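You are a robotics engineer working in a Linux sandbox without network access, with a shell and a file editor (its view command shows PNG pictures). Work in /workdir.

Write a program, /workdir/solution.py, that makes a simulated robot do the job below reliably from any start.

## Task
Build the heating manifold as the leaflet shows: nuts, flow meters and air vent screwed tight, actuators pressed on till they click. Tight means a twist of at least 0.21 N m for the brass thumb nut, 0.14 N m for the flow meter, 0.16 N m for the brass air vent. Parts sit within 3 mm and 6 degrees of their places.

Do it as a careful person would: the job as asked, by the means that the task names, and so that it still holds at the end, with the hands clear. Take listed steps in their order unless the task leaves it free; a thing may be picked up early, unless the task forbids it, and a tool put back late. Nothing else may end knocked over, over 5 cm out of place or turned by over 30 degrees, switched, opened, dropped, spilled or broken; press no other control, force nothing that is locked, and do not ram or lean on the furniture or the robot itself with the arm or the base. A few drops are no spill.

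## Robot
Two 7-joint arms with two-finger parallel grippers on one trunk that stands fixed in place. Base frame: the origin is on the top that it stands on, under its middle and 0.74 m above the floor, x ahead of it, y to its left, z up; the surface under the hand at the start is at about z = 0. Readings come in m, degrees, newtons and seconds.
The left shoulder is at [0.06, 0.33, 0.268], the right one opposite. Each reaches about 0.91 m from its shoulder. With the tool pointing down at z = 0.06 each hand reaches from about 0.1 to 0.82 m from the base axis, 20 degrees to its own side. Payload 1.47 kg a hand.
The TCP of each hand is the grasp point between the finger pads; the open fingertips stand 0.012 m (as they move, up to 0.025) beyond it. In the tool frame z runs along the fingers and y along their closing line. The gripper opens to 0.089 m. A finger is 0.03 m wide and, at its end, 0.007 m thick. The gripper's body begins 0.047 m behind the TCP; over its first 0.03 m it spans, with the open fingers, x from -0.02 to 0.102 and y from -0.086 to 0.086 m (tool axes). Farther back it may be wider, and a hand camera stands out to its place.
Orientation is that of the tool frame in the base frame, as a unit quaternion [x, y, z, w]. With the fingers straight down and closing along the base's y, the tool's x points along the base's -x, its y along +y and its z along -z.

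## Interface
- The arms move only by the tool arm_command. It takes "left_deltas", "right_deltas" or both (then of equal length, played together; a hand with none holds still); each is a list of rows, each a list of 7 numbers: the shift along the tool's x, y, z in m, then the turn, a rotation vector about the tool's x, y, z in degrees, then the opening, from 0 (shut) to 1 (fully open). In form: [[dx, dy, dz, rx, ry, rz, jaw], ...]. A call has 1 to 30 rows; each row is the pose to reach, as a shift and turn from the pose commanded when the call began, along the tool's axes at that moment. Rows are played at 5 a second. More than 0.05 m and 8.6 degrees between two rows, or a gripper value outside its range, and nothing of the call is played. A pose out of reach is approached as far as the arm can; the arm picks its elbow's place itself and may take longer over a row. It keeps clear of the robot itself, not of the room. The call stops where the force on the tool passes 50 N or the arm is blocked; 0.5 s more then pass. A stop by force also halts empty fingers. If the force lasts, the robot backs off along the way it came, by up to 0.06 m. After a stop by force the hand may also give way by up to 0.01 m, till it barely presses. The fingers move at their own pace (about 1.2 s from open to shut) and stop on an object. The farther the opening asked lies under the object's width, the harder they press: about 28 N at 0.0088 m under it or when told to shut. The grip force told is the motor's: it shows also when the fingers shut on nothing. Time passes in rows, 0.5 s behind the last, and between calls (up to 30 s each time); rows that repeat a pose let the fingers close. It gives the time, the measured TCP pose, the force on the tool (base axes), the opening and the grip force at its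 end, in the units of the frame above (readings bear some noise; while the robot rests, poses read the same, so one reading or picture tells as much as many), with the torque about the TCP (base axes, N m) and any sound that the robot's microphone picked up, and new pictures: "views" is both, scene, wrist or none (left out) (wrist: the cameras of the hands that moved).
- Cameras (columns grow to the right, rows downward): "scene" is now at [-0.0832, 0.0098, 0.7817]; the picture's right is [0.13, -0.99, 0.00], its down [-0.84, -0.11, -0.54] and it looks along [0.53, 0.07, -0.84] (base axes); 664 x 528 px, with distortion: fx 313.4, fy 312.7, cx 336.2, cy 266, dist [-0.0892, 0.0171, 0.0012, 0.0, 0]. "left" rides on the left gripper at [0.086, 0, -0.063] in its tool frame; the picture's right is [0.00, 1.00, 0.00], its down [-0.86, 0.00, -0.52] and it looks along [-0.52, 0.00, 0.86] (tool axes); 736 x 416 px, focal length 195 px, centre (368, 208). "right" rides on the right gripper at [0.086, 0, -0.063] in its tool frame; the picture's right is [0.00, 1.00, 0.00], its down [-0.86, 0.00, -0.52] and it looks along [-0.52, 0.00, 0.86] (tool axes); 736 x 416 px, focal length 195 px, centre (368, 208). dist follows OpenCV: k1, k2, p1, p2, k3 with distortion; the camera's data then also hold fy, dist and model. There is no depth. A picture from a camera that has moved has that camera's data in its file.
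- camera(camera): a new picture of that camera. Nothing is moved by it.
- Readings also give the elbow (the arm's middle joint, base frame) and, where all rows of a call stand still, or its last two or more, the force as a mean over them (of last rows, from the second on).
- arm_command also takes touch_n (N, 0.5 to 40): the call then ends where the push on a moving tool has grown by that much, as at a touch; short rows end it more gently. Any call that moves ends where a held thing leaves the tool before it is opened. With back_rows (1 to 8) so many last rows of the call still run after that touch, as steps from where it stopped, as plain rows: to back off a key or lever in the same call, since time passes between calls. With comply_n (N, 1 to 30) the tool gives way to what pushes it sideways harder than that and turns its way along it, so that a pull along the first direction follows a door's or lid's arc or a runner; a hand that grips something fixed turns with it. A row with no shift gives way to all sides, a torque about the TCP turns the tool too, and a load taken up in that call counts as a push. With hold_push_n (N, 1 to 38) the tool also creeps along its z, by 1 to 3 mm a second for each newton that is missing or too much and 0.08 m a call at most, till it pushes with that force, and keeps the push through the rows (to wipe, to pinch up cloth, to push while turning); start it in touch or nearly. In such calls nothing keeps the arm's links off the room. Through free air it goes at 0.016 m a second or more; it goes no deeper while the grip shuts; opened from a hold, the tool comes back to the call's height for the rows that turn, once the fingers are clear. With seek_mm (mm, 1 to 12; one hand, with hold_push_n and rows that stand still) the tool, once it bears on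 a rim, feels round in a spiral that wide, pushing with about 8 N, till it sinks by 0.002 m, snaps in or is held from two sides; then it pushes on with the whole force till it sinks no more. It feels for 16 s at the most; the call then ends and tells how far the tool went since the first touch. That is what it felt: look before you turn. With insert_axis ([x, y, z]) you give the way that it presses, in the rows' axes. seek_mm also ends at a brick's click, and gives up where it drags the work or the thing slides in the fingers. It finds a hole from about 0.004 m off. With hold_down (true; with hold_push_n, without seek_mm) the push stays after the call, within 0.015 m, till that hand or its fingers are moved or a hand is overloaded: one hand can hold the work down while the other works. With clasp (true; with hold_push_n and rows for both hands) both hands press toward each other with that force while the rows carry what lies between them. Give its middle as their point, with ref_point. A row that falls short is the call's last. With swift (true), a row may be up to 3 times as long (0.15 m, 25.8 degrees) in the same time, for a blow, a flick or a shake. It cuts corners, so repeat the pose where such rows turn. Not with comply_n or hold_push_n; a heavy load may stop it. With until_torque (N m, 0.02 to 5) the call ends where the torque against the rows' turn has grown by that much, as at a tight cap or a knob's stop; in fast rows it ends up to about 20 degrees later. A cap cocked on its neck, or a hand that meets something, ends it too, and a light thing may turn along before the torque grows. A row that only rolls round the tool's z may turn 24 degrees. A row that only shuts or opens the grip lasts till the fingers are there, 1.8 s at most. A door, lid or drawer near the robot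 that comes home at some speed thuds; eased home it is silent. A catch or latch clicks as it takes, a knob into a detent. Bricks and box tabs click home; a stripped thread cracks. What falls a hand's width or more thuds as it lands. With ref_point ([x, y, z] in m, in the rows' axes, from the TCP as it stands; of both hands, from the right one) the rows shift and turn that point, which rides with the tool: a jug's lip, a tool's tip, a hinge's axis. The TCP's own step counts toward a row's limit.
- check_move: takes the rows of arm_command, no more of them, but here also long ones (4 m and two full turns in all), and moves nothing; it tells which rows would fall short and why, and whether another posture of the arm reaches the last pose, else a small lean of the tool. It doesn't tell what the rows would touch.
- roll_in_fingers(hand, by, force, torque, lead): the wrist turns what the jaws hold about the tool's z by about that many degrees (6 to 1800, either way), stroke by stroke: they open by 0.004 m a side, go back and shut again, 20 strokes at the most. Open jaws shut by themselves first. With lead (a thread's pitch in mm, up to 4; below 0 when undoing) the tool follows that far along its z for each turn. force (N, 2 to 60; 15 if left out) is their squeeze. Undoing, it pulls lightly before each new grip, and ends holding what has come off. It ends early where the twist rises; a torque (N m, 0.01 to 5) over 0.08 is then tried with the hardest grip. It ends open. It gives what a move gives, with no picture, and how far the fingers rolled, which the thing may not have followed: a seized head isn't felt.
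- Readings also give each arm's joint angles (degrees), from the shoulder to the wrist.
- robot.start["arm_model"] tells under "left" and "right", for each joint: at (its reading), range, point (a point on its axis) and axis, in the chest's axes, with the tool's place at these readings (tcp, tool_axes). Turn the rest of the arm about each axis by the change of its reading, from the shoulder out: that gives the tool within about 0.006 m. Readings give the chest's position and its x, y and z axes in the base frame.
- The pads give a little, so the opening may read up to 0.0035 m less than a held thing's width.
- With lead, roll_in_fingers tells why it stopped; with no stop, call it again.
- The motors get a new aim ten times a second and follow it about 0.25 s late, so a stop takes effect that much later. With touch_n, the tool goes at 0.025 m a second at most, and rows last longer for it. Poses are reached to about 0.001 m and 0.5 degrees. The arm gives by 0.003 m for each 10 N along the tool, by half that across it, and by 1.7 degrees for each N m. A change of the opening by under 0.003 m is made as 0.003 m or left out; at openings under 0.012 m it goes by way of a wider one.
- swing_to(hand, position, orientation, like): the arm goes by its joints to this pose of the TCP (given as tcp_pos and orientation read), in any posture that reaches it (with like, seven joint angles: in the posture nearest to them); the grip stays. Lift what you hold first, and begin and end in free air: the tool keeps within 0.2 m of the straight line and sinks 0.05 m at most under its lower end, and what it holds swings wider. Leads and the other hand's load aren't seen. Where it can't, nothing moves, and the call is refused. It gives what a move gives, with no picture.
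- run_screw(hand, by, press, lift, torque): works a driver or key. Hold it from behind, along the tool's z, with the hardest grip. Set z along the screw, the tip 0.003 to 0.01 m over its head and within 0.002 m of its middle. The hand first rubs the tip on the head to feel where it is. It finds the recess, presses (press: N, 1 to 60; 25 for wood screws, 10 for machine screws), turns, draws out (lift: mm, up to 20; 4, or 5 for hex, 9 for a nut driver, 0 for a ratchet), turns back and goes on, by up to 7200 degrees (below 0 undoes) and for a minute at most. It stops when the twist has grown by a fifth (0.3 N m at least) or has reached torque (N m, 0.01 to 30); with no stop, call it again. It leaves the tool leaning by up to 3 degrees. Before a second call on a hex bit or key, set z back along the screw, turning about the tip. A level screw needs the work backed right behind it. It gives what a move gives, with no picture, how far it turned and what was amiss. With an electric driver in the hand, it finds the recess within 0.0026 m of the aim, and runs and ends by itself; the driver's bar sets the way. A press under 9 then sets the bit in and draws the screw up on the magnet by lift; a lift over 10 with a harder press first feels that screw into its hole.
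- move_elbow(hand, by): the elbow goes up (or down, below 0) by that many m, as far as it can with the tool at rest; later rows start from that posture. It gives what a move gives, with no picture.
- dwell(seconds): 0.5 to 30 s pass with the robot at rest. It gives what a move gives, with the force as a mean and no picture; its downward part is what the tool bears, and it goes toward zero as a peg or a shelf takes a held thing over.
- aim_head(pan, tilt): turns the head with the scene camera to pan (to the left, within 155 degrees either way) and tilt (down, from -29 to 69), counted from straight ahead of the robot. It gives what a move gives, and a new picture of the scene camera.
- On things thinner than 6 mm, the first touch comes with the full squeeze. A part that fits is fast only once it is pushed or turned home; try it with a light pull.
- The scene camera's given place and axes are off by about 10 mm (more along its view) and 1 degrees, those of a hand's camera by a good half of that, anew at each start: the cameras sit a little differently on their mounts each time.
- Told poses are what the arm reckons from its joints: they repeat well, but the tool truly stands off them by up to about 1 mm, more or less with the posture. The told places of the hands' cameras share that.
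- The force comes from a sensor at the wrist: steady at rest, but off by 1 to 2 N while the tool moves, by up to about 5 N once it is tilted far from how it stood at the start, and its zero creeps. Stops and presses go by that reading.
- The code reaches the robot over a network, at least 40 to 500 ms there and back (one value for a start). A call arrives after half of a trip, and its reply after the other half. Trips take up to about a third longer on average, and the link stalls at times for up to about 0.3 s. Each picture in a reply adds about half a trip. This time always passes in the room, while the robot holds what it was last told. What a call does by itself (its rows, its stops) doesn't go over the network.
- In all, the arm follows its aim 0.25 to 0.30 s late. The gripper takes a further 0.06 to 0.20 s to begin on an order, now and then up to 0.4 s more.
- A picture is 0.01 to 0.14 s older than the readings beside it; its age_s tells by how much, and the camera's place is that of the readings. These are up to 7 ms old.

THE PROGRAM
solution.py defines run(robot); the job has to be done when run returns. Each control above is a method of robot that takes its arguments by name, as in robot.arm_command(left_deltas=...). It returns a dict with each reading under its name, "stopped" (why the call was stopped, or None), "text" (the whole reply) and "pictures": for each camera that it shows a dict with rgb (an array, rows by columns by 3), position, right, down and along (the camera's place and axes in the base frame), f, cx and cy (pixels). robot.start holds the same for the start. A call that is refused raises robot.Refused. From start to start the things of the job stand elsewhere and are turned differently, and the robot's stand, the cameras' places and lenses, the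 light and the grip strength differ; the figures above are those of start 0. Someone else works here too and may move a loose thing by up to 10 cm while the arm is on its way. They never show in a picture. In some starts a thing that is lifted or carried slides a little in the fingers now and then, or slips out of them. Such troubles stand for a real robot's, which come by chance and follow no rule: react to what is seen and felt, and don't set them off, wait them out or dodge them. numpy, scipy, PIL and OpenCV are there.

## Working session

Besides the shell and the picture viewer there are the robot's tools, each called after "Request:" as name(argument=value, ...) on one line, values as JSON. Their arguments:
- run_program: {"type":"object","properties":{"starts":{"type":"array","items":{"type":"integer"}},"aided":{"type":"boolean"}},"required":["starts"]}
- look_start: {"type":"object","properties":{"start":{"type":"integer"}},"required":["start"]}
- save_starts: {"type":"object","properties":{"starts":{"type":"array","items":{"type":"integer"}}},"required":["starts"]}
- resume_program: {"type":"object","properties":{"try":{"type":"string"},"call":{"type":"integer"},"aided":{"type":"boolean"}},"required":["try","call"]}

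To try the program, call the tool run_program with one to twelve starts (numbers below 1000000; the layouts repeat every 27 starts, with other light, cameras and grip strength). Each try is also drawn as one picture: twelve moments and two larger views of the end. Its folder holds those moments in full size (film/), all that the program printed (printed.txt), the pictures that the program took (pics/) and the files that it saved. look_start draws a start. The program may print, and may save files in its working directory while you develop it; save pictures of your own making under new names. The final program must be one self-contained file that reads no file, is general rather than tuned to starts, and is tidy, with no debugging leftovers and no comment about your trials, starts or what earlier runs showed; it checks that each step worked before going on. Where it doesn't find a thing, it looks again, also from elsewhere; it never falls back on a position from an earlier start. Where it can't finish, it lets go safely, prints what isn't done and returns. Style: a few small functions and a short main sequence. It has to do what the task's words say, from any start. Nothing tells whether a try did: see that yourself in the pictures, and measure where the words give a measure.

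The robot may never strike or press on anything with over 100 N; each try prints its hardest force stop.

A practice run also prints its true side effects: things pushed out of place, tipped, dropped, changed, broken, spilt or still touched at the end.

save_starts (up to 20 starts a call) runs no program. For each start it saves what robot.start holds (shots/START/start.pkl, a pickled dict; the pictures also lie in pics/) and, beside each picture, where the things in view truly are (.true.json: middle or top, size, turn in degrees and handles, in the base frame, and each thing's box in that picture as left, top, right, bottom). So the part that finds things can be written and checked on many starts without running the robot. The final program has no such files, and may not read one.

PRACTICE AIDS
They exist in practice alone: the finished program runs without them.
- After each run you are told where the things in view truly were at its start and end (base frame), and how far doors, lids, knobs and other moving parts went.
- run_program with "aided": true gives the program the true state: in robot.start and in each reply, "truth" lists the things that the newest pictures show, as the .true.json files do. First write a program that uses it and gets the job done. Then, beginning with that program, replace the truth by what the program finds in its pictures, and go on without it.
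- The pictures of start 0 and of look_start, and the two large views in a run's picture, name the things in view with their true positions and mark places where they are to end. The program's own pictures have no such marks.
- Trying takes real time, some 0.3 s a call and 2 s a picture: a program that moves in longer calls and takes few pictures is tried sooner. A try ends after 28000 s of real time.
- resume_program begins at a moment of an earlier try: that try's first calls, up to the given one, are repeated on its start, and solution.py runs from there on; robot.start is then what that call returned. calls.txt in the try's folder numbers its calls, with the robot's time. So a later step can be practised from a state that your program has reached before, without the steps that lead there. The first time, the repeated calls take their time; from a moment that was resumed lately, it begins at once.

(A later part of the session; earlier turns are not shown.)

Request:
run_program(starts=[162,163,165,167,168,174,175,177,179,186,187,188], aided=true)

```text
start 162: the program ran to its end; ended at 2349 s after 859 calls; force stops 1, the hardest at 50 N; side effects: none; picture: runs/025_start162/film.png
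truly, at the start (base frame, m): red flow bar middle [0.485, 0.441, 0.047], turned 11.0 degrees; blue return bar middle [0.286, 0.373, 0.047], turned 90.0 degrees; clamp strap middle [0.199, 0.256, 0.012], turned -159.0 degrees; clamp strap middle [0.245, -0.055, 0.014], turned 65.0 degrees; red lock collar middle [0.194, -0.279, 0.011], turned -122.0 degrees; red lock collar middle [0.417, -0.375, 0.016], turned 8.0 degrees; red lock collar middle [0.534, -0.372, 0.016], turned -156.0 degrees; red thermometer middle [0.358, -0.29, 0.025], turned -60.0 degrees; blue thermometer middle [0.313, -0.394, 0.012], turned 174.0 degrees; brass thumb nut middle [0.195, 0.089, 0.009], turned -163.0 degrees; brass thumb nut middle [0.209, -0.198, 0.016], turned -128.0 degrees; flow meter middle [0.531, -0.31, 0.02], turned -157.0 degrees; flow meter middle [0.365, -0.143, 0.02], turned -143.0 degrees; flow meter middle [0.464, -0.362, 0.02], turned 99.0 degrees; brass air vent middle [0.248, -0.394, 0.02], turned -60.0 degrees; white actuator middle [0.334, -0.208, 0.03], turned 87.0 degrees
truly, at the end (base frame, m): red flow bar middle [0.454, 0.049, 0.06], turned -90.0 degrees; blue return bar middle [0.364, 0.049, 0.06], turned -90.0 degrees; clamp strap middle [0.409, -0.039, 0.079], turned -90.0 degrees; clamp strap middle [0.409, 0.138, 0.079], turned 90.0 degrees; red lock collar middle [0.454, -0.001, 0.102], turned 140.0 degrees; red lock collar middle [0.455, 0.1, 0.102], turned 48.0 degrees; red lock collar middle [0.453, 0.049, 0.102], turned -149.0 degrees; red thermometer middle [0.455, -0.079, 0.094], turned -67.0 degrees; blue thermometer middle [0.364, -0.08, 0.094], turned -177.0 degrees; brass thumb nut middle [0.408, 0.138, 0.094], turned 161.0 degrees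; brass thumb nut middle [0.408, -0.038, 0.094], turned -133.0 degrees; flow meter middle [0.454, 0.049, 0.112], turned -110.0 degrees; flow meter middle [0.454, 0.099, 0.112], turned -102.0 degrees; flow meter middle [0.454, -0.001, 0.112], turned -61.0 degrees; brass air vent middle [0.454, 0.177, 0.109], turned -87.0 degrees; white actuator middle [0.364, 0.099, 0.107], turned -149.0 degrees
The manifold is built.

start 163: the program ran to its end; ended at 2305 s after 786 calls; force stops 0; side effects: none; picture: runs/025_start163/film.png
truly, at the start (base frame, m): red flow bar middle [0.374, 0.365, 0.048], turned 155.0 degrees; blue return bar middle [0.408, 0.245, 0.051], turned 0.0 degrees; clamp strap middle [0.195, 0.103, 0.012], turned -170.0 degrees; clamp strap middle [0.265, -0.184, 0.014], turned -90.0 degrees; red lock collar middle [0.313, -0.443, 0.011], turned 134.0 degrees; red lock collar middle [0.379, -0.376, 0.016], turned 160.0 degrees; red lock collar middle [0.534, -0.424, 0.016], turned 122.0 degrees; red thermometer middle [0.535, -0.296, 0.025], turned 135.0 degrees; blue thermometer middle [0.303, -0.239, 0.025], turned 89.0 degrees; brass thumb nut middle [0.285, 0.095, 0.016], turned -160.0 degrees; brass thumb nut middle [0.389, -0.215, 0.016], turned 57.0 degrees; flow meter middle [0.52, -0.358, 0.02], turned 4.0 degrees; flow meter middle [0.217, -0.084, 0.018], turned -139.0 degrees; flow meter middle [0.244, -0.5, 0.011], turned 95.0 degrees; brass air vent middle [0.556, -0.366, 0.024], turned -142.0 degrees; white actuator middle [0.19, -0.248, 0.025], turned -153.0 degrees
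truly, at the end (base frame, m): red flow bar middle [0.453, -0.002, 0.06], turned -90.0 degrees; blue return bar middle [0.363, -0.001, 0.06], turned -90.0 degrees; clamp strap middle [0.407, -0.089, 0.079], turned -90.0 degrees; clamp strap middle [0.409, 0.088, 0.079], turned -90.0 degrees; red lock collar middle [0.453, -0.051, 0.102], turned 176.0 degrees; red lock collar middle [0.454, 0.048, 0.102], turned 125.0 degrees; red lock collar middle [0.453, -0.001, 0.102], turned 151.0 degrees; red thermometer middle [0.454, -0.13, 0.094], turned 133.0 degrees; blue thermometer middle [0.364, -0.129, 0.094], turned 88.0 degrees; brass thumb nut middle [0.408, -0.088, 0.094], turned 166.0 degrees; brass thumb nut middle [0.408, 0.088, 0.094], turned 26.0 degrees; flow meter middle [0.453, -0.052, 0.112], turned -134.0 degrees; flow meter middle [0.453, 0.048, 0.112], turned -103.0 degrees; flow meter middle [0.453, -0.002, 0.112], turned -48.0 degrees; brass air vent middle [0.453, 0.126, 0.109], turned -116.0 degrees; white actuator middle [0.363, -0.051, 0.107], turned -49.0 degrees
The manifold is built.

start 165: the program ran to its end; ended at 1765 s after 632 calls; force stops 0; side effects: mf vent is still touched; picture: runs/025_start165/film.png
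truly, at the start (base frame, m): red flow bar middle [0.421, 0.463, 0.047], turned -40.0 degrees; blue return bar middle [0.259, 0.222, 0.03], turned 167.0 degrees; clamp strap middle [0.218, 0.133, 0.017], turned 0.0 degrees; clamp strap middle [0.159, 0.089, 0.014], turned 168.0 degrees; red lock collar middle [0.169, -0.339, 0.016], turned 171.0 degrees; red lock collar middle [0.481, -0.264, 0.016], turned 36.0 degrees; red lock collar middle [0.528, -0.206, 0.016], turned 38.0 degrees; red thermometer middle [0.346, -0.176, 0.025], turned -86.0 degrees; blue thermometer middle [0.502, -0.334, 0.025], turned -39.0 degrees; brass thumb nut middle [0.231, 0.351, 0.016], turned 91.0 degrees; brass thumb nut middle [0.227, -0.302, 0.016], turned 98.0 degrees; flow meter middle [0.226, -0.012, 0.02], turned -140.0 degrees; flow meter middle [0.29, -0.187, 0.02], turned 115.0 degrees; flow meter middle [0.341, -0.296, 0.02], turned 128.0 degrees; brass air vent middle [0.035, -0.094, 0.016], turned 173.0 degrees; white actuator middle [0.413, -0.138, 0.03], turned 123.0 degrees
truly, at the end (base frame, m): red flow bar middle [0.403, 0.05, 0.06], turned -90.0 degrees; blue return bar middle [0.314, 0.049, 0.06], turned -90.0 degrees; clamp strap middle [0.359, 0.137, 0.079], turned 90.0 degrees; clamp strap middle [0.359, -0.039, 0.079], turned 89.0 degrees; red lock collar middle [0.403, -0.001, 0.102], turned -164.0 degrees; red lock collar middle [0.403, 0.1, 0.102], turned 77.0 degrees; red lock collar middle [0.403, 0.049, 0.102], turned 40.0 degrees; red thermometer middle [0.346, -0.176, 0.025], turned -86.0 degrees; blue thermometer middle [0.502, -0.334, 0.025], turned -39.0 degrees; brass thumb nut middle [0.358, -0.038, 0.094], turned 6.0 degrees; brass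 thumb nut middle [0.358, 0.138, 0.094], turned 57.0 degrees; flow meter middle [0.403, 0.0, 0.112], turned 108.0 degrees; flow meter middle [0.403, 0.1, 0.112], turned -157.0 degrees; flow meter middle [0.403, 0.05, 0.112], turned -106.0 degrees; brass air vent middle [0.034, -0.103, 0.158], turned 171.0 degrees; white actuator middle [0.193, -0.128, 0.03], turned 90.0 degrees
Stopped: the left arm was held up: it fell short.
Not done: vent, actuator, actuator, actuator, red thermometer, blue thermometer

start 167: the program ran to its end; ended at 3196 s after 1194 calls; force stops 0; side effects: none; picture: runs/025_start167/film.png
truly, at the start (base frame, m): red flow bar middle [0.385, 0.506, 0.022], turned -162.0 degrees; blue return bar middle [0.408, 0.295, 0.051], turned 0.0 degrees; clamp strap middle [0.247, 0.194, 0.014], turned -54.0 degrees; clamp strap middle [0.273, -0.096, 0.017], turned 169.0 degrees; red lock collar middle [0.42, -0.377, 0.016], turned 92.0 degrees; red lock collar middle [0.201, -0.287, 0.013], turned -157.0 degrees; red lock collar middle [0.398, -0.298, 0.016], turned 151.0 degrees; red thermometer middle [0.503, -0.268, 0.025], turned 163.0 degrees; blue thermometer middle [0.351, -0.394, 0.012], turned 42.0 degrees; brass thumb nut middle [0.201, 0.101, 0.012], turned -100.0 degrees; brass thumb nut middle [0.211, -0.105, 0.016], turned 111.0 degrees; flow meter middle [0.349, -0.281, 0.02], turned -118.0 degrees; flow meter middle [0.218, -0.364, 0.019], turned -94.0 degrees; flow meter middle [0.283, -0.389, 0.016], turned -104.0 degrees; brass air vent middle [0.48, -0.199, 0.025], turned -59.0 degrees; white actuator middle [0.368, -0.168, 0.03], turned 40.0 degrees
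truly, at the end (base frame, m): red flow bar middle [0.453, 0.049, 0.06], turned -90.0 degrees; blue return bar middle [0.364, 0.052, 0.06], turned -90.0 degrees; clamp strap middle [0.409, -0.037, 0.079], turned -90.0 degrees; clamp strap middle [0.409, 0.14, 0.079], turned 90.0 degrees; red lock collar middle [0.453, 0.05, 0.102], turned 105.0 degrees; red lock collar middle [0.453, -0.001, 0.102], turned 74.0 degrees; red lock collar middle [0.453, 0.099, 0.102], turned 177.0 degrees; red thermometer middle [0.454, -0.078, 0.094], turned 155.0 degrees; blue thermometer middle [0.365, -0.076, 0.094], turned 63.0 degrees; brass thumb nut middle [0.409, -0.038, 0.094], turned -125.0 degrees; brass thumb nut middle [0.408, 0.138, 0.094], turned 83.0 degrees; flow meter middle [0.453, -0.001, 0.112], turned -61.0 degrees; flow meter middle [0.453, 0.049, 0.112], turned -60.0 degrees; flow meter middle [0.453, 0.099, 0.112], turned -106.0 degrees; brass air vent middle [0.453, 0.177, 0.109], turned 89.0 degrees; white actuator middle [0.364, 0.102, 0.107], turned -112.0 degrees
The manifold is built.

start 168: the program ran to its end; ended at 2316 s after 741 calls; force stops 0; side effects: none; picture: runs/025_start168/film.png
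truly, at the start (base frame, m): red flow bar middle [0.408, 0.285, 0.051], turned 0.0 degrees; blue return bar middle [0.24, 0.221, 0.047], turned -175.0 degrees; clamp strap middle [0.221, -0.04, 0.012], turned 91.0 degrees; clamp strap middle [0.268, -0.135, 0.017], turned 0.0 degrees; red lock collar middle [0.3, -0.263, 0.016], turned 104.0 degrees; red lock collar middle [0.444, -0.241, 0.016], turned -63.0 degrees; red lock collar middle [0.22, -0.479, 0.016], turned -150.0 degrees; red thermometer middle [0.453, -0.375, 0.027], turned -24.0 degrees; blue thermometer middle [0.336, -0.457, 0.025], turned -177.0 degrees; brass thumb nut middle [0.427, 0.149, 0.016], turned 172.0 degrees; brass thumb nut middle [0.252, -0.285, 0.016], turned 77.0 degrees; flow meter middle [0.245, -0.379, 0.02], turned 96.0 degrees; flow meter middle [0.128, -0.122, 0.011], turned 147.0 degrees; flow meter middle [0.308, -0.35, 0.02], turned -98.0 degrees; brass air vent middle [0.407, -0.309, 0.025], turned -173.0 degrees; white actuator middle [0.55, -0.425, 0.03], turned 138.0 degrees
truly, at the end (base frame, m): red flow bar middle [0.453, -0.05, 0.06], turned -90.0 degrees; blue return bar middle [0.364, -0.052, 0.06], turned -90.0 degrees; clamp strap middle [0.408, -0.138, 0.079], turned 90.0 degrees; clamp strap middle [0.409, 0.038, 0.079], turned 90.0 degrees; red lock collar middle [0.453, 0.001, 0.102], turned 61.0 degrees; red lock collar middle [0.453, -0.05, 0.102], turned -69.0 degrees; red lock collar middle [0.453, -0.1, 0.102], turned -155.0 degrees; red thermometer middle [0.453, -0.177, 0.094], turned -150.0 degrees; blue thermometer middle [0.364, -0.18, 0.094], turned 180.0 degrees; brass thumb nut middle [0.408, 0.038, 0.094], turned 132.0 degrees;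 brass thumb nut middle [0.408, -0.138, 0.094], turned 40.0 degrees; flow meter middle [0.452, -0.1, 0.112], turned -107.0 degrees; flow meter middle [0.453, 0.0, 0.112], turned 137.0 degrees; flow meter middle [0.453, -0.05, 0.112], turned -93.0 degrees; brass air vent middle [0.453, 0.078, 0.109], turned -60.0 degrees; white actuator middle [0.364, -0.002, 0.107], turned -112.0 degrees
The manifold is built.

start 174: the program ran to its end; ended at 2919 s after 1014 calls; force stops 1, the hardest at 50 N; side effects: none; picture: runs/025_start174/film.png
truly, at the start (base frame, m): red flow bar middle [0.433, 0.404, 0.048], turned -139.0 degrees; blue return bar middle [0.408, 0.245, 0.051], turned 0.0 degrees; clamp strap middle [0.234, 0.098, 0.014], turned -36.0 degrees; clamp strap middle [0.237, -0.068, 0.014], turned 141.0 degrees; red lock collar middle [0.396, -0.362, 0.016], turned 118.0 degrees; red lock collar middle [0.332, -0.434, 0.014], turned -12.0 degrees; red lock collar middle [0.2, -0.358, 0.012], turned -155.0 degrees; red thermometer middle [0.261, -0.251, 0.025], turned 103.0 degrees; brass thumb nut middle [0.216, 0.208, 0.016], turned -135.0 degrees; brass thumb nut middle [0.548, -0.335, 0.016], turned -158.0 degrees; flow meter middle [0.194, -0.295, 0.016], turned -154.0 degrees; flow meter middle [0.407, -0.417, 0.018], turned 161.0 degrees; flow meter middle [0.493, -0.399, 0.02], turned -82.0 degrees; brass air vent middle [0.091, -0.196, 0.016], turned -172.0 degrees; white actuator middle [0.287, -0.341, 0.03], turned 58.0 degrees; white actuator middle [0.425, -0.193, 0.03], turned 59.0 degrees
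truly, at the end (base frame, m): red flow bar middle [0.454, 0.0, 0.06], turned -90.0 degrees; blue return bar middle [0.364, 0.0, 0.06], turned -90.0 degrees; clamp strap middle [0.409, -0.09, 0.079], turned -90.0 degrees; clamp strap middle [0.41, 0.089, 0.079], turned 90.0 degrees; red lock collar middle [0.454, 0.049, 0.102], turned 93.0 degrees; red lock collar middle [0.455, 0.0, 0.102], turned 90.0 degrees; red lock collar middle [0.453, -0.051, 0.102], turned 10.0 degrees; red thermometer middle [0.454, -0.129, 0.094], turned 105.0 degrees; blue thermometer middle [0.364, -0.129, 0.094], turned 23.0 degrees; brass thumb nut middle [0.408, -0.088, 0.094], turned -167.0 degrees; brass thumb nut middle [0.408, 0.088, 0.094], turned 167.0 degrees; flow meter middle [0.454, 0.0, 0.112], turned -60.0 degrees; flow meter middle [0.454, 0.05, 0.112], turned -101.0 degrees; flow meter middle [0.454, -0.05, 0.112], turned -77.0 degrees; brass air vent middle [0.454, 0.128, 0.109], turned 162.0 degrees; white actuator middle [0.364, -0.05, 0.107], turned -100.0 degrees
The manifold is built.

start 175: the program ran to its end; ended at 2173 s after 815 calls; force stops 0; side effects: none; picture: runs/025_start175/film.png
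truly, at the start (base frame, m): red flow bar middle [0.406, 0.372, 0.047], turned -12.0 degrees; blue return bar middle [0.408, 0.195, 0.051], turned 0.0 degrees; clamp strap middle [0.228, 0.043, 0.013], turned -106.0 degrees; clamp strap middle [0.23, -0.051, 0.013], turned -85.0 degrees; red lock collar middle [0.21, -0.171, 0.016], turned -43.0 degrees; red lock collar middle [0.241, -0.414, 0.016], turned 171.0 degrees; red lock collar middle [0.309, -0.464, 0.016], turned 128.0 degrees; red thermometer middle [0.44, -0.386, 0.025], turned 39.0 degrees; blue thermometer middle [0.322, -0.304, 0.025], turned -9.0 degrees; brass thumb nut middle [0.258, 0.15, 0.016], turned -90.0 degrees; brass thumb nut middle [0.226, -0.465, 0.016], turned -124.0 degrees; flow meter middle [0.46, -0.565, 0.011], turned -126.0 degrees; flow meter middle [0.198, -0.284, 0.015], turned -133.0 degrees; flow meter middle [0.317, -0.244, 0.02], turned -150.0 degrees; brass air vent middle [0.412, -0.262, 0.024], turned -2.0 degrees; white actuator middle [0.543, -0.432, 0.03], turned 143.0 degrees
truly, at the end (base frame, m): red flow bar middle [0.454, -0.05, 0.06], turned -90.0 degrees; blue return bar middle [0.364, -0.049, 0.06], turned -90.0 degrees; clamp strap middle [0.408, 0.037, 0.079], turned -90.0 degrees; clamp strap middle [0.41, -0.138, 0.079], turned -90.0 degrees; red lock collar middle [0.453, -0.051, 0.102], turned -89.0 degrees; red lock collar middle [0.454, -0.101, 0.102], turned 135.0 degrees; red lock collar middle [0.455, 0.0, 0.102], turned 166.0 degrees; red thermometer middle [0.454, -0.178, 0.094], turned 41.0 degrees; blue thermometer middle [0.364, -0.177, 0.094], turned -12.0 degrees; brass thumb nut middle [0.408, 0.038, 0.094], turned -122.0 degrees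; brass thumb nut middle [0.408, -0.138, 0.094], turned -152.0 degrees; flow meter middle [0.454, 0.0, 0.112], turned 70.0 degrees; flow meter middle [0.454, -0.1, 0.112], turned -104.0 degrees; flow meter middle [0.454, -0.05, 0.112], turned 125.0 degrees; brass air vent middle [0.454, 0.078, 0.109], turned -72.0 degrees; white actuator middle [0.364, 0.001, 0.107], turned -116.0 degrees
The manifold is built.

start 177: the program ran to its end; ended at 2206 s after 780 calls; force stops 0; side effects: none; picture: runs/025_start177/film.png
truly, at the start (base frame, m): red flow bar middle [0.342, 0.398, 0.05], turned -21.0 degrees; blue return bar middle [0.408, 0.295, 0.051], turned 0.0 degrees; clamp strap middle [0.241, 0.149, 0.017], turned -165.0 degrees; clamp strap middle [0.257, -0.133, 0.017], turned -14.0 degrees; red lock collar middle [0.374, -0.141, 0.016], turned -34.0 degrees; red lock collar middle [0.328, -0.253, 0.016], turned -90.0 degrees; red lock collar middle [0.457, -0.275, 0.016], turned 73.0 degrees; red thermometer middle [0.573, -0.334, 0.025], turned 57.0 degrees; blue thermometer middle [0.464, -0.439, 0.016], turned 161.0 degrees; brass thumb nut middle [0.217, 0.293, 0.016], turned 53.0 degrees; brass thumb nut middle [0.332, -0.308, 0.016], turned 4.0 degrees; flow meter middle [0.403, -0.301, 0.02], turned 4.0 degrees; flow meter middle [0.158, -0.258, 0.011], turned -44.0 degrees; flow meter middle [0.259, -0.257, 0.02], turned -164.0 degrees; brass air vent middle [0.19, -0.143, 0.02], turned -177.0 degrees; white actuator middle [0.372, -0.394, 0.026], turned -114.0 degrees
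truly, at the end (base frame, m): red flow bar middle [0.454, 0.051, 0.06], turned -90.0 degrees; blue return bar middle [0.364, 0.05, 0.06], turned -90.0 degrees; clamp strap middle [0.41, 0.138, 0.079], turned -90.0 degrees; clamp strap middle [0.409, -0.037, 0.079], turned -90.0 degrees; red lock collar middle [0.455, 0.001, 0.102], turned -39.0 degrees; red lock collar middle [0.454, 0.101, 0.102], turned -67.0 degrees; red lock collar middle [0.454, 0.051, 0.102], turned 70.0 degrees; red thermometer middle [0.455, -0.077, 0.094], turned 62.0 degrees; blue thermometer middle [0.365, -0.078, 0.094], turned -80.0 degrees; brass thumb nut middle [0.408, -0.038, 0.094], turned 7.0 degrees; brass thumb nut middle [0.408, 0.138, 0.094], turned -32.0 degrees; flow meter middle [0.454, 0.101, 0.112], turned -78.0 degrees; flow meter middle [0.454, 0.001, 0.112], turned -14.0 degrees; flow meter middle [0.454, 0.051, 0.112], turned -99.0 degrees; brass air vent middle [0.454, 0.179, 0.109], turned 75.0 degrees; white actuator middle [0.364, 0.1, 0.107], turned -114.0 degrees
The manifold is built.

start 179: the program ran to its end; ended at 2573 s after 920 calls; force stops 1, the hardest at 54 N; side effects: none; picture: runs/025_start179/film.png
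truly, at the start (base frame, m): red flow bar middle [0.434, 0.289, 0.048], turned -2.0 degrees; blue return bar middle [0.408, 0.245, 0.051], turned 0.0 degrees; clamp strap middle [0.2, 0.143, 0.012], turned 77.0 degrees; clamp strap middle [0.203, 0.081, 0.012], turned -99.0 degrees; red lock collar middle [0.423, -0.436, 0.013], turned -105.0 degrees; red lock collar middle [0.222, -0.148, 0.016], turned 75.0 degrees; red thermometer middle [0.289, -0.443, 0.016], turned -53.0 degrees; blue thermometer middle [0.569, -0.279, 0.025], turned -109.0 degrees; brass thumb nut middle [0.281, 0.357, 0.016], turned -23.0 degrees; brass thumb nut middle [0.319, -0.187, 0.016], turned 13.0 degrees; flow meter middle [0.311, -0.377, 0.02], turned 179.0 degrees; flow meter middle [0.219, -0.336, 0.018], turned -85.0 degrees; flow meter middle [0.319, -0.317, 0.02], turned -157.0 degrees; brass air vent middle [0.253, -0.199, 0.025], turned 88.0 degrees; white actuator middle [0.233, 0.013, 0.03], turned 74.0 degrees; white actuator middle [0.55, -0.355, 0.03], turned 25.0 degrees
truly, at the end (base frame, m): red flow bar middle [0.458, -0.001, 0.06], turned -88.0 degrees; blue return bar middle [0.368, -0.005, 0.06], turned -88.0 degrees; clamp strap middle [0.417, -0.089, 0.079], turned 88.0 degrees; clamp strap middle [0.411, 0.085, 0.079], turned -88.0 degrees; red lock collar middle [0.458, 0.0, 0.102], turned -136.0 degrees; red lock collar middle [0.46, -0.051, 0.102], turned -74.0 degrees; red lock collar middle [0.457, 0.05, 0.102], turned 77.0 degrees; red thermometer middle [0.461, -0.128, 0.094], turned -51.0 degrees; blue thermometer middle [0.372, -0.132, 0.094], turned -113.0 degrees; brass thumb nut middle [0.416, -0.09, 0.094], turned -45.0 degrees; brass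 thumb nut middle [0.41, 0.086, 0.094], turned -3.0 degrees; flow meter middle [0.458, -0.001, 0.112], turned -118.0 degrees; flow meter middle [0.459, -0.051, 0.112], turned -67.0 degrees; flow meter middle [0.456, 0.049, 0.112], turned -102.0 degrees; brass air vent middle [0.454, 0.127, 0.109], turned 97.0 degrees; white actuator middle [0.37, -0.055, 0.107], turned -7.0 degrees
The manifold is built.

start 186: the program ran to its end; ended at 1690 s after 679 calls; force stops 0; side effects: none; picture: runs/025_start186/film.png
truly, at the start (base frame, m): red flow bar middle [0.405, 0.42, 0.047], turned 167.0 degrees; blue return bar middle [0.468, 0.273, 0.05], turned -5.0 degrees; clamp strap middle [0.144, 0.077, 0.012], turned 40.0 degrees; clamp strap middle [0.215, -0.19, 0.017], turned 171.0 degrees; red lock collar middle [0.159, -0.014, 0.016], turned 81.0 degrees; red lock collar middle [0.165, -0.298, 0.016], turned -158.0 degrees; red lock collar middle [0.483, -0.354, 0.016], turned 107.0 degrees; red thermometer middle [0.201, -0.395, 0.025], turned -112.0 degrees; blue thermometer middle [0.372, -0.437, 0.016], turned -141.0 degrees; brass thumb nut middle [0.177, 0.207, 0.016], turned 2.0 degrees; brass thumb nut middle [0.151, -0.148, 0.012], turned 100.0 degrees; flow meter middle [0.145, -0.089, 0.011], turned -30.0 degrees; flow meter middle [0.445, -0.21, 0.02], turned -45.0 degrees; flow meter middle [0.387, -0.306, 0.02], turned -103.0 degrees; brass air vent middle [0.236, -0.531, 0.016], turned 77.0 degrees; white actuator middle [0.436, -0.422, 0.03], turned 165.0 degrees
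truly, at the end (base frame, m): red flow bar middle [0.402, 0.0, 0.061], turned -90.0 degrees; blue return bar middle [0.314, -0.001, 0.06], turned -90.0 degrees; clamp strap middle [0.357, -0.089, 0.08], turned 90.0 degrees; clamp strap middle [0.358, 0.088, 0.079], turned 90.0 degrees; red lock collar middle [0.159, -0.014, 0.016], turned 81.0 degrees; red lock collar middle [0.165, -0.298, 0.016], turned -158.0 degrees; red lock collar middle [0.483, -0.354, 0.016], turned 107.0 degrees; red thermometer middle [0.201, -0.395, 0.025], turned -112.0 degrees; blue thermometer middle [0.372, -0.437, 0.016], turned -141.0 degrees; brass thumb nut middle [0.358, 0.088, 0.094], turned -31.0 degrees; brass thumb nut middle [0.269, -0.274, 0.023], turned 45.0 degrees; flow meter middle [0.145, -0.089, 0.011], turned -36.0 degrees; flow meter middle [0.445, -0.21, 0.02], turned -45.0 degrees; flow meter middle [0.387, -0.306, 0.02], turned -103.0 degrees; brass air vent middle [0.236, -0.531, 0.016], turned 77.0 degrees; white actuator middle [0.436, -0.422, 0.03], turned 166.0 degrees
Stopped: the fingers did not close on the nut.
Not done: nut, meter, meter, meter, collar, collar, collar, vent, actuator, actuator, actuator, red thermometer, blue thermometer

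start 187: the program ran to its end; ended at 2334 s after 830 calls; force stops 0; side effects: none; picture: runs/025_start187/film.png
truly, at the start (base frame, m): red flow bar middle [0.38, 0.423, 0.047], turned -142.0 degrees; blue return bar middle [0.358, 0.245, 0.051], turned 0.0 degrees; clamp strap middle [0.154, 0.015, 0.012], turned 27.0 degrees; clamp strap middle [0.218, -0.085, 0.017], turned 0.0 degrees; red lock collar middle [0.345, -0.22, 0.016], turned 179.0 degrees; red lock collar middle [0.363, -0.345, 0.016], turned -165.0 degrees; red lock collar middle [0.193, -0.259, 0.016], turned 17.0 degrees; red thermometer middle [0.258, -0.252, 0.025], turned 54.0 degrees; blue thermometer middle [0.486, -0.253, 0.025], turned -60.0 degrees; brass thumb nut middle [0.187, 0.294, 0.016], turned -25.0 degrees; brass thumb nut middle [0.368, -0.428, 0.016], turned 132.0 degrees; flow meter middle [0.164, -0.177, 0.018], turned -175.0 degrees; flow meter middle [0.288, -0.19, 0.02], turned -73.0 degrees; flow meter middle [0.19, -0.414, 0.02], turned -48.0 degrees; brass air vent middle [0.48, -0.337, 0.024], turned 90.0 degrees; white actuator middle [0.19, -0.322, 0.03], turned -129.0 degrees
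truly, at the end (base frame, m): red flow bar middle [0.402, 0.0, 0.06], turned -90.0 degrees; blue return bar middle [0.314, 0.0, 0.06], turned -90.0 degrees; clamp strap middle [0.359, -0.088, 0.079], turned 90.0 degrees; clamp strap middle [0.358, 0.089, 0.079], turned 90.0 degrees; red lock collar middle [0.403, 0.0, 0.102], turned 157.0 degrees; red lock collar middle [0.402, 0.05, 0.102], turned -128.0 degrees; red lock collar middle [0.403, -0.05, 0.102], turned 27.0 degrees; red thermometer middle [0.402, -0.128, 0.094], turned 59.0 degrees; blue thermometer middle [0.314, -0.128, 0.094], turned -58.0 degrees; brass thumb nut middle [0.358, -0.088, 0.094], turned -52.0 degrees; brass thumb nut middle [0.358, 0.088, 0.094], turned 86.0 degrees; flow meter middle [0.402, 0.0, 0.112], turned 74.0 degrees; flow meter middle [0.402, 0.05, 0.112], turned 95.0 degrees; flow meter middle [0.402, -0.05, 0.112], turned -128.0 degrees; brass air vent middle [0.402, 0.128, 0.109], turned -61.0 degrees; white actuator middle [0.314, -0.05, 0.107], turned -90.0 degrees
The manifold is built.

start 188: the program ran to its end; ended at 2278 s after 863 calls; force stops 0; side effects: none; picture: runs/025_start188/film.png
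truly, at the start (base frame, m): red flow bar middle [0.387, 0.398, 0.048], turned 11.0 degrees; blue return bar middle [0.358, 0.245, 0.051], turned 0.0 degrees; clamp strap middle [0.143, 0.031, 0.012], turned 92.0 degrees; clamp strap middle [0.166, -0.146, 0.013], turned -141.0 degrees; red lock collar middle [0.201, -0.24, 0.016], turned -101.0 degrees; red lock collar middle [0.149, -0.245, 0.012], turned -25.0 degrees; red thermometer middle [0.163, -0.36, 0.025], turned 1.0 degrees; blue thermometer middle [0.432, -0.418, 0.025], turned 133.0 degrees; brass thumb nut middle [0.151, 0.144, 0.012], turned 30.0 degrees; brass thumb nut middle [0.398, -0.282, 0.016], turned -6.0 degrees; flow meter middle [0.338, -0.279, 0.02], turned -142.0 degrees; flow meter middle [0.254, -0.302, 0.02], turned -56.0 degrees; flow meter middle [0.264, -0.407, 0.02], turned -77.0 degrees; brass air vent middle [0.369, -0.566, 0.016], turned -89.0 degrees; white actuator middle [0.353, -0.215, 0.035], turned -90.0 degrees; white actuator middle [0.38, -0.396, 0.03], turned -30.0 degrees
truly, at the end (base frame, m): red flow bar middle [0.403, 0.002, 0.06], turned -89.0 degrees; blue return bar middle [0.314, 0.0, 0.06], turned -90.0 degrees; clamp strap middle [0.359, 0.088, 0.079], turned 90.0 degrees; clamp strap middle [0.359, -0.089, 0.079], turned -90.0 degrees; red lock collar middle [0.403, 0.051, 0.102], turned -136.0 degrees; red lock collar middle [0.404, -0.048, 0.102], turned -107.0 degrees; red lock collar middle [0.404, 0.003, 0.102], turned -115.0 degrees; red thermometer middle [0.405, -0.126, 0.094], turned 7.0 degrees; blue thermometer middle [0.314, -0.128, 0.094], turned 138.0 degrees; brass thumb nut middle [0.358, -0.087, 0.094], turned 52.0 degrees;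 brass thumb nut middle [0.358, 0.089, 0.094], turned -43.0 degrees; flow meter middle [0.403, 0.002, 0.112], turned -106.0 degrees; flow meter middle [0.404, -0.048, 0.112], turned -78.0 degrees; flow meter middle [0.403, 0.052, 0.112], turned -78.0 degrees; brass air vent middle [0.402, 0.13, 0.109], turned 5.0 degrees; white actuator middle [0.313, 0.05, 0.107], turned -88.0 degrees
The manifold is built.
```

```bash
cd /workdir
grep -n "TROUBLE\|STUCK\|EXC\|laid down\|push \|sought\|gone" runs/025_*/notes.txt | sed 's/runs.025_start//; s/.notes.txt:[0-9]*:/ /' | cut -c1-150; grep -h "lips" runs/025_*/notes.txt | awk '{printf "%s ",$4}'
```

```text
162 [210 495s] TROUBLE the nut slipped
162 [243 568s] laid down nut(243,50,16|0)
162 [566 1723s] laid down collar(243,-50,16|0)
163 [374 1312s] laid down red thermometer(242,-51,25|0)
163 [490 1631s] laid down collar(242,-151,16|0)
165 [76 217s] laid down actuator(193,-125,30|90)
165 [89 252s] TROUBLE the blue bar slipped
165 [524 1586s] laid down collar(192,-225,16|0)
165 [576 1710s] STUCK left [36.0,-89.6,171.1] [-49.3,-2.4,142.9,122.9,0.1,65.0,-5.3] for [270.0,18.4,140.1]
165 [577 1710s] TROUBLE swing_to was refused: it found no way there; nothing moved
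165 [581 1715s] TROUBLE the left arm was held up: it fell short
165 [585 1719s] TROUBLE the left arm was held up: it fell short
165 [589 1723s] TROUBLE the left arm was held up: it fell short
165 [593 1727s] TROUBLE the left arm was held up: it fell short
165 [597 1731s] TROUBLE the left arm was held up: it fell short
165 [601 1736s] TROUBLE the left arm was held up: it fell short
165 [605 1740s] TROUBLE the left arm was held up: it fell short
165 [609 1744s] TROUBLE the left arm was held up: it fell short
165 [613 1748s] TROUBLE the left arm was held up: it fell short
165 [617 1753s] TROUBLE the left arm was held up: it fell short
165 [621 1757s] TROUBLE the left arm was held up: it fell short
165 [625 1761s] TROUBLE the left arm was held up: it fell short
165 [626 1762s] STUCK left [36.1,-89.8,171.0] [-49.3,-2.4,142.9,122.9,0.1,65.0,-5.3] for [160.0,550.0,300.0]
165 [627 1763s] TROUBLE swing_to was refused: it found no way there; nothing moved
165 [628 1764s] STUCK left [36.1,-89.8,171.0] [-49.3,-2.4,142.9,122.9,0.1,65.0,-5.3] for [160.0,550.0,300.0]
165 [629 1764s] TROUBLE swing_to was refused: it found no way there; nothing moved
167 [66 201s] TROUBLE the blue bar slipped
167 [256 721s] laid down nut(243,-1,16|0)
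167 [306 1007s] TROUBLE the meter slipped
167 [422 1432s] TROUBLE the meter slipped
167 [425 1436s] TROUBLE the meter slipped
167 [547 1761s] laid down collar(243,-76,24|90)
167 [571 1821s] TROUBLE the fingers did not close on the collar
167 [583 1847s] laid down collar(243,-76,24|90){0.6,1.5,0.7|0}
167 [733 2234s] sought 14.2 [5.0,-3.1] 
167 [733 2234s] TROUBLE the actuator did not slide onto its seat
167 [740 2249s] laid down actuator(243,-51,35|0)
167 [783 2332s] sought 10.6 [5.8,-1.8] 
167 [783 2332s] TROUBLE the actuator did not slide onto its seat
167 [790 2346s] laid down actuator(243,-51,35|0)
167 [833 2432s] sought 6.59 [5.3,1.2] 
167 [833 2432s] TROUBLE the actuator did not slide onto its seat
167 [840 2446s] laid down actuator(243,-51,35|0)
167 [883 2532s] sought 11.1 [-0.9,4.9] 
167 [883 2532s] TROUBLE the actuator did not slide onto its seat
167 [890 2546s] laid down actuator(243,-51,35|0)
167 [1059 2930s] TROUBLE the fingers did not close on the actuator
167 [1071 2957s] laid down actuator(243,-26,30|90)
167 [1075 2963s] gone actuator(243,-26,30|90) [0.66,0.08]
167 [1075 2963s] TROUBLE no actuator was found that can be taken
174 [74 223s] laid down actuator(367,-226,30|90)
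174 [105 284s] TROUBLE the fingers did not close on the red bar
174 [389 1408s] laid down meter(243,-51,20|97)
174 [479 1666s] laid down collar(243,-51,16|0)
174 [519 1750s] laid down collar(243,-76,24|90){-0.7,24.6,-8.2|-90}
174 [543 1812s] TROUBLE the fingers did not close on the collar
174 [555 1838s] laid down collar(243,-76,24|90){-1.7,1.6,0.7|0}
174 [575 1877s] TROUBLE the fingers did not close on the collar
174 [587 1904s] laid down collar(243,-76,24|90){0.3,0.6,-0.3|0}
174 [609 1955s] TROUBLE the fingers did not close on the collar
174 [621 1983s] laid down collar(243,-51,24|90){-0.8,-24.4,-0.3|0}
174 [642 2027s] TROUBLE the fingers did not close on the collar
174 [654 2054s] laid down collar(243,-76,24|90){-2.7,24.6,0.7|0}
175 [361 1179s] TROUBLE no meter was found that can be taken
175 [392 1249s] push meter(196,-284,13|87){2.4,0.6,1.6|-2} [-4.6,59.8,0.2]
175 [412 1283s] laid down meter(243,124,40|0)
177 [361 1255s] laid down meter(243,-50,20|97)
179 [190 451s] TROUBLE the nut slipped
179 [200 471s] STUCK right [265.5,-194.6,137.2] [-99.7,-23.5,142.7,121.6,-3.9,101.2,-2.8] for [319.5,-187.0,127.0]
179 [279 794s] sought 4.34 [6.9,0.8]  | stops so far: 1, the hardest at 54 N | stopped in row 10 (left hand): it sank and bears again, or is held from
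179 [285 802s] TROUBLE the nut does not sit on its seat
179 [334 887s] sought 3.91 [3.4,-1.7]  | stops so far: 1, the hardest at 54 N | stopped in row 10 (right hand): it sank and bears again, or is held fr
179 [459 1454s] laid down meter(343,-250,20|97)
179 [581 1767s] laid down collar(243,-100,16|0)
179 [738 2194s] TROUBLE the actuator slipped
179 [834 2413s] STUCK left [270.0,99.9,180.2] [-143.1,6.4,137.4,169.8,83.5,87.4,15.0] for [160.0,550.0,300.0]
186 [224 692s] laid down nut(243,-250,23|90)
186 [245 738s] TROUBLE the fingers did not close on the nut
186 [257 766s] laid down nut(268,-275,23|90)
186 [277 804s] TROUBLE the fingers did not close on the nut
186 [289 831s] laid down nut(268,-275,23|90){-1.3,-1.5,0.1|0}
186 [309 868s] TROUBLE the fingers did not close on the nut
186 [321 895s] laid down nut(268,-275,23|90){-0.3,-0.5,0.0|0}
186 [341 932s] TROUBLE the fingers did not close on the nut
186 [353 958s] laid down nut(268,-275,23|90){-0.3,-0.5,0.0|0}
186 [407 1103s] TROUBLE the fingers did not close on the nut
186 [419 1129s] laid down nut(268,-275,23|90){-3.3,-3.5,0.0|0}
186 [439 1166s] TROUBLE the fingers did not close on the nut
186 [451 1192s] laid down nut(268,-275,23|90){-2.3,-1.5,0.1|0}
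186 [471 1229s] TROUBLE the fingers did not close on the nut
186 [483 1256s] laid down nut(268,-275,23|90){1.7,2.5,0.0|0}
186 [503 1294s] TROUBLE the fingers did not close on the nut
186 [515 1321s] laid down nut(268,-275,23|90){0.7,1.5,0.0|0}
186 [569 1461s] TROUBLE the fingers did not close on the nut
186 [581 1488s] laid down nut(268,-275,23|90){0.7,1.5,0.0|0}
186 [601 1526s] TROUBLE the fingers did not close on the nut
186 [613 1553s] laid down nut(268,-275,23|90){-2.3,-2.5,0.0|0}
186 [633 1591s] TROUBLE the fingers did not close on the nut
186 [645 1616s] laid down nut(268,-275,23|90){0.7,1.5,0.0|0}
186 [665 1656s] TROUBLE the fingers did not close on the nut
186 [677 1682s] laid down nut(268,-275,23|90){0.7,1.5,0.0|0}
187 [77 225s] laid down meter(192,124,20|97)
187 [464 1535s] sought 0.101 [-1.18,-1.69] stopped in row 10 (right hand): it sank and bears again, or is held from two sides; the commanded pose is n
187 [548 1705s] TROUBLE the vent slipped
188 [64 187s] TROUBLE the fingers did not close on the blue bar
188 [246 667s] laid down nut(193,0,16|0)
188 [459 1452s] laid down collar(193,-50,16|0)
188 [502 1526s] laid down collar(193,-100,24|90)
188 [563 1642s] gone vent(-23,71,22|91) [-0.47,0.07]
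188 [563 1642s] TROUBLE no vent was found that can be taken
188 [572 1655s] STUCK left [5.2,88.4,180.7] [120.8,-46.5,-17.0,161.2,-13.6,64.7,-105.6] for [383.7,-16.9,175.0]
-0.358 0.142 -0.86 -0.56 -0.56 -0.26 -0.257 -0.156 -0.158 -0.358 -0.46 0.139 -0.264 -0.564 -0.461 0.0388 -0.762 -0.561 -0.351 -0.351 -2.06 -1.96 -0.566 -0.166 
```

```bash
cd /workdir; awk -F'[][ ]' '$2>=205 && $2<=295' runs/025_start186/notes.txt | cut -c1-250; echo; awk -F'[][ ]' '$2>=500 && $2<=690' runs/025_start174/notes.txt | grep -v "track\|=== " | cut -c1-200
```

```text
[205 624s] roll [358.8,88.3,115.9]  | fingers rolled: 282.0 | strokes: 4 | stopped: the twist at the wrist rose to the torque asked for
[206 652s] roll [358.0,88.9,115.1]  | fingers rolled: 121.0 | strokes: 4 | stopped: the twist at the wrist rose to the torque asked for
[208 655s] === step 5
[213 665s] take nut(151,-148,10|45){-0.4,-0.1,2.1|1} right tilt 11 cost 153 fits 0 spare 9
[219 677s] hold nut(151,-141,77|46){-0.6,-0.5,1.8|0} 1.64 0.544 27.9
[224 692s] laid down nut(243,-250,23|90)
[229 703s] take nut(243,-249,23|90){0.3,0.6,0.1|0} right tilt 19 cost 133 fits 0 spare 16
[235 718s] hold nut(255,-246,89|90){0.3,-0.5,-0.4|0} 1.68 0.476 27.2
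[243 734s] hold nut(270,0,133|51){-0.0,-0.2,-2.5|-3} 1.61 0.331 26.9
[243 734s] pass nut(270,0,133|51){-0.1,0.2,-2.0|-3} -> nut(270,1,131|49){0.2,-1.0,0.0|-1} [1.75,0.53]
[245 738s] short 11.5 width 43.9 28
[245 738s] TROUBLE the fingers did not close on the nut
[257 766s] laid down nut(268,-275,23|90)
[257 766s] === step 5
[261 772s] take nut(267,-276,23|90){0.0,-0.2,0.2|0} right tilt 12 cost 113 fits 0 spare 16
[267 784s] hold nut(274,-281,91|90){-0.6,-0.6,-0.1|0} 1.77 0.439 27.5
[275 800s] hold nut(270,-2,134|51){-0.5,-0.2,-0.7|0} 1.49 0.41 27.5
[275 800s] pass nut(270,-2,133|51){-0.8,0.2,-0.3|0} -> nut(269,-2,133|51){-0.2,-0.3,0.1|0} [1.69,0.46]
[277 804s] short 11 width 43.9 28
[277 804s] TROUBLE the fingers did not close on the nut
[289 831s] laid down nut(268,-275,23|90){-1.3,-1.5,0.1|0}
[289 831s] === step 5
[293 836s] take nut(268,-275,23|90){-0.2,-0.2,0.0|0} right tilt 12 cost 113 fits 0 spare 16

[502 1709s] inspect collar(454,0,101|0){1.1,0.4,0.8|0} [-0.19,0.4,-0.82] [-0.0,-0.0,-0.0] [1.95,0.54]
[508 1721s] take collar(199,-359,12|24){-0.7,0.8,0.4|-1} right tilt 29 cost 192 fits 0 spare 16
[514 1734s] hold collar(212,-374,75|24){-0.6,-0.2,0.1|-1} 1.75 0.655 30.4
[519 1750s] laid down collar(243,-76,24|90){-0.7,24.6,-8.2|-90}
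[525 1766s] take collar(241,-74,24|90){0.4,0.3,0.7|0} right tilt 0 cost 117 fits 0 spare 16
[531 1779s] hold collar(240,-75,93|90){0.2,1.0,-0.6|0} 1.72 0.529 30.4
[541 1808s] hold collar(270,0,105|45){0.0,0.4,-0.3|90} 1.55 0.506 29.9
[541 1808s] pass collar(270,0,106|45){0.1,0.1,-0.7|90} -> collar(270,-1,105|45){-0.1,0.9,-0.4|90} [1.6,0.5]
[543 1812s] short 14.3 width 46.4 30.6
[543 1812s] TROUBLE the fingers did not close on the collar
[555 1838s] laid down collar(243,-76,24|90){-1.7,1.6,0.7|0}
[559 1844s] take collar(243,-75,24|90){0.3,0.4,-0.3|0} right tilt 0 cost 117 fits 0 spare 16
[565 1856s] hold collar(243,-75,93|90){0.2,0.5,-0.9|0} 1.48 0.429 29.9
[573 1873s] hold collar(270,-1,105|45){-0.3,0.6,0.5|90} 1.56 0.479 29.9
[573 1873s] pass collar(270,0,106|45){-0.1,0.5,0.3|90} -> collar(270,-1,106|44){-0.5,0.8,0.2|91} [1.6,0.49]
[575 1877s] short 12.4 width 46.1 30.6
[575 1877s] TROUBLE the fingers did not close on the collar
[587 1904s] laid down collar(243,-76,24|90){0.3,0.6,-0.3|0}
[591 1910s] take collar(242,-75,24|90){-0.2,0.3,-0.3|0} right tilt 19 cost 128 fits 0 spare 16
[597 1926s] hold collar(253,-67,90|90){-0.5,1.5,0.1|0} 1.58 0.446 30.8
[606 1949s] hold collar(270,1,107|51){0.3,-0.6,-1.3|0} 1.53 0.551 30.8
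[606 1949s] pass collar(270,1,107|51){-0.2,-0.5,-0.9|0} -> collar(270,0,107|53){-0.4,-0.1,-1.3|-2} [1.58,0.53]
[609 1955s] short 6.94 width 20.4 30.6
[609 1955s] TROUBLE the fingers did not close on the collar
[621 1983s] laid down collar(243,-51,24|90){-0.8,-24.4,-0.3|0}
[625 1989s] take collar(240,-52,25|90){-0.5,0.6,0.5|0} right tilt 0 cost 117 fits 0 spare 16
[631 2002s] hold collar(240,-52,93|90){0.1,0.7,-0.2|0} 1.56 0.34 29.9
[640 2024s] hold collar(270,-1,105|45){-0.1,-0.4,-0.4|90} 1.5 0.318 29.9
[640 2024s] pass collar(270,0,105|45){0.0,-0.8,-0.5|90} -> collar(270,-2,105|45){-0.5,0.6,0.2|90} [1.59,0.5]
[642 2027s] short 15.6 width 46.4 30.6
[642 2027s] TROUBLE the fingers did not close on the collar
[654 2054s] laid down collar(243,-76,24|90){-2.7,24.6,0.7|0}
[689 2139s] found actuator(367,-227,30|90){1.1,0.5,0.4|0} actuator(286,-342,30|90){1.4,0.6,0.0|0} actuator(561,-414,30|90){0.7,1.5,0.2|1} red thermometer(260,-252,24|0){0.9,0.7,0.7|0} blue thermometer
```

```bash
cd /workdir; python3 tmp/cl.py 025_start186 208 246 | cut -c1-200
```

```text
208 arm_ right_d=4 [357.7, 88.3, 175.5] tilt1 F [-0.5, 0.1, -0.2] w45.6 j [28, 12, 28, 112, -8, 56, -12] 
209 arm_ right_d=20 [300.4, -129.3, 154.5] tilt0 F [-0.6, 0.2, -0.2] w88.7 j [31, -26, 8, 154, 5, 51, -155] 
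210 arm_ right_d=5 [250.9, -130.2, 110.8] tilt0 F [-0.6, 0.1, 0.1] w88.7 j [36, -29, 12, 164, 8, 44, -151] 
211 came camera=right 
212 arm_ right_d=8 [151.4, -130.3, 109.4] tilt11 F [-0.6, 0.2, 0.0] w88.7 j [44, -37, 28, 166, 14, 58, -134] 
213 came camera=right 
214 arm_ right_d=5 [138.5, -136.1, 86.8] tilt11 F [-0.4, 0.4, -0.2] w36.7 j [46, -36, 31, 170, 16, 54, -132] 
215 arm_ right_d=15 touch_n=7 [139.4, -145.9, 34.1] tilt10 F [-1.4, 0.2, 2.9] w36.7 j [44, -24, 34, 174, 16, 37, -130] 
216 arm_ right_d=1 [139.3, -146.2, 33.0] tilt11 F [-0.5, 0.9, 0.9] w27.9 j [44, -24, 34, 174, 15, 37, -129] 
217 arm_ right_d=4 [139.3, -146.4, 40.9] tilt11 F [-0.5, 0.5, -0.6] w27.9 j [45, -27, 34, 174, 16, 40, -130] 
218 arm_ right_d=4 [138.3, -138.6, 100.4] tilt11 F [-0.4, 0.3, -0.7] w27.9 j [46, -40, 30, 169, 16, 58, -132] 
219 came camera=right 
220 arm_ right_d=20 [300.5, -232.5, 168.5] tilt45 F [-0.3, 0.4, -0.5] w27.9 j [18, -47, 41, 169, -20, 55, -75] 
221 arm_ right_d=6 [226.2, -232.2, 55.7] tilt45 F [-0.4, 0.2, -0.4] w27.9 j [69, -16, 3, 173, -48, 58, -25] 
222 arm_ right_d=18 touch_n=4 [225.3, -231.1, 37.4] tilt45 F [-0.4, 0.5, 0.5] w27.9 j [67, -10, 3, 172, -51, 54, -20]  stopped in row 12 (right hand): touch
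223 arm_ right_d=1 [225.3, -232.3, 37.4] tilt45 F [-0.3, 0.3, 0.1] w40.1 j [67, -10, 3, 173, -51, 54, -20] 
224 arm_ right_d=4 [195.8, -202.1, 80.2] tilt45 F [-0.1, 0.4, 0.0] w40.1 j [75, -19, 8, 169, -35, 65, -27] 
225 arm_ right_d=18 [312.0, -322.3, 169.2] tilt0 F [-0.4, 0.4, 0.1] w88.7 j [48, -57, -42, 160, -36, 72, -99] 
226 arm_ right_d=3 [312.0, -321.9, 122.8] tilt0 F [-0.3, 0.3, 0.2] w88.7 j [47, -52, -49, 165, -42, 62, -99] 
227 came camera=right 
228 arm_ right_d=6 [275.8, -246.8, 117.6] tilt19 F [-0.6, 0.5, -0.2] w88.7 j [67, -33, -50, 156, -20, 68, -97] 
229 came camera=right 
230 arm_ right_d=8 [266.5, -244.2, 96.9] tilt19 F [-0.7, 0.3, -0.1] w43.5 j [69, -32, -52, 158, -21, 64, -96] 
231 arm_ right_d=15 touch_n=7 [248.7, -246.1, 44.5] tilt19 F [-0.6, 0.5, -0.1] w43.5 j [72, -24, -58, 164, -21, 50, -99] 
232 arm_ right_d=1 [248.8, -246.0, 44.7] tilt19 F [-0.6, 0.7, 0.1] w27.2 j [72, -24, -58, 164, -21, 50, -99] 
233 arm_ right_d=4 [248.2, -245.8, 53.0] tilt19 F [-0.7, 0.4, -0.6] w27.2 j [70, -26, -56, 164, -21, 53, -98] 
234 arm_ right_d=4 [261.0, -244.7, 111.1] tilt19 F [-0.6, 0.3, -0.7] w27.2 j [67, -36, -49, 158, -21, 67, -95] 
235 came camera=right 
236 arm_ right_d=15 [300.5, -17.3, 165.5] tilt51 F [0.1, -0.1, 0.2] w26.9 j [102, -45, -64, 167, 25, 3, -82] 
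237 arm_ right_d=3 [269.9, -16.8, 149.1] tilt51 F [0.1, 0.0, 0.1] w26.9 j [105, -47, -66, 172, 26, -5, -82] 
238 arm_ left_de=17 [300.6, 71.4, 299.7] tilt51 F [-0.5, -1.2, 1.4] w43.9 j [41, -47, -14, 158, 46, 49, 4] 
239 arm_ left_de=5 [270.4, 71.0, 191.2] tilt51 F [-0.4, -1.5, 1.5] w43.9 j [50, -44, -18, 172, 59, 33, -13] 
240 arm_ left_de=2 [269.7, 47.4, 172.3] tilt51 F [-0.6, -1.3, 1.6] w43.9 j [60, -36, -20, 169, 72, 26, -22] 
241 came camera=right 
242 came camera=left 
244 arm_ left_de=2 [269.7, 48.4, 172.8] tilt49 F [-0.4, -1.4, 1.2] w43.9 j [59, -36, -18, 169, 69, 26, -18] 
245 arm_ left_de=12 touch_n=7 [270.6, 26.5, 153.4] tilt49 F [-0.5, 0.4, 2.1] w43.9 j [66, -27, -20, 165, 84, 23, -30]  stopped in row 10 (left hand): the force on the tool changed by as much as was as
```

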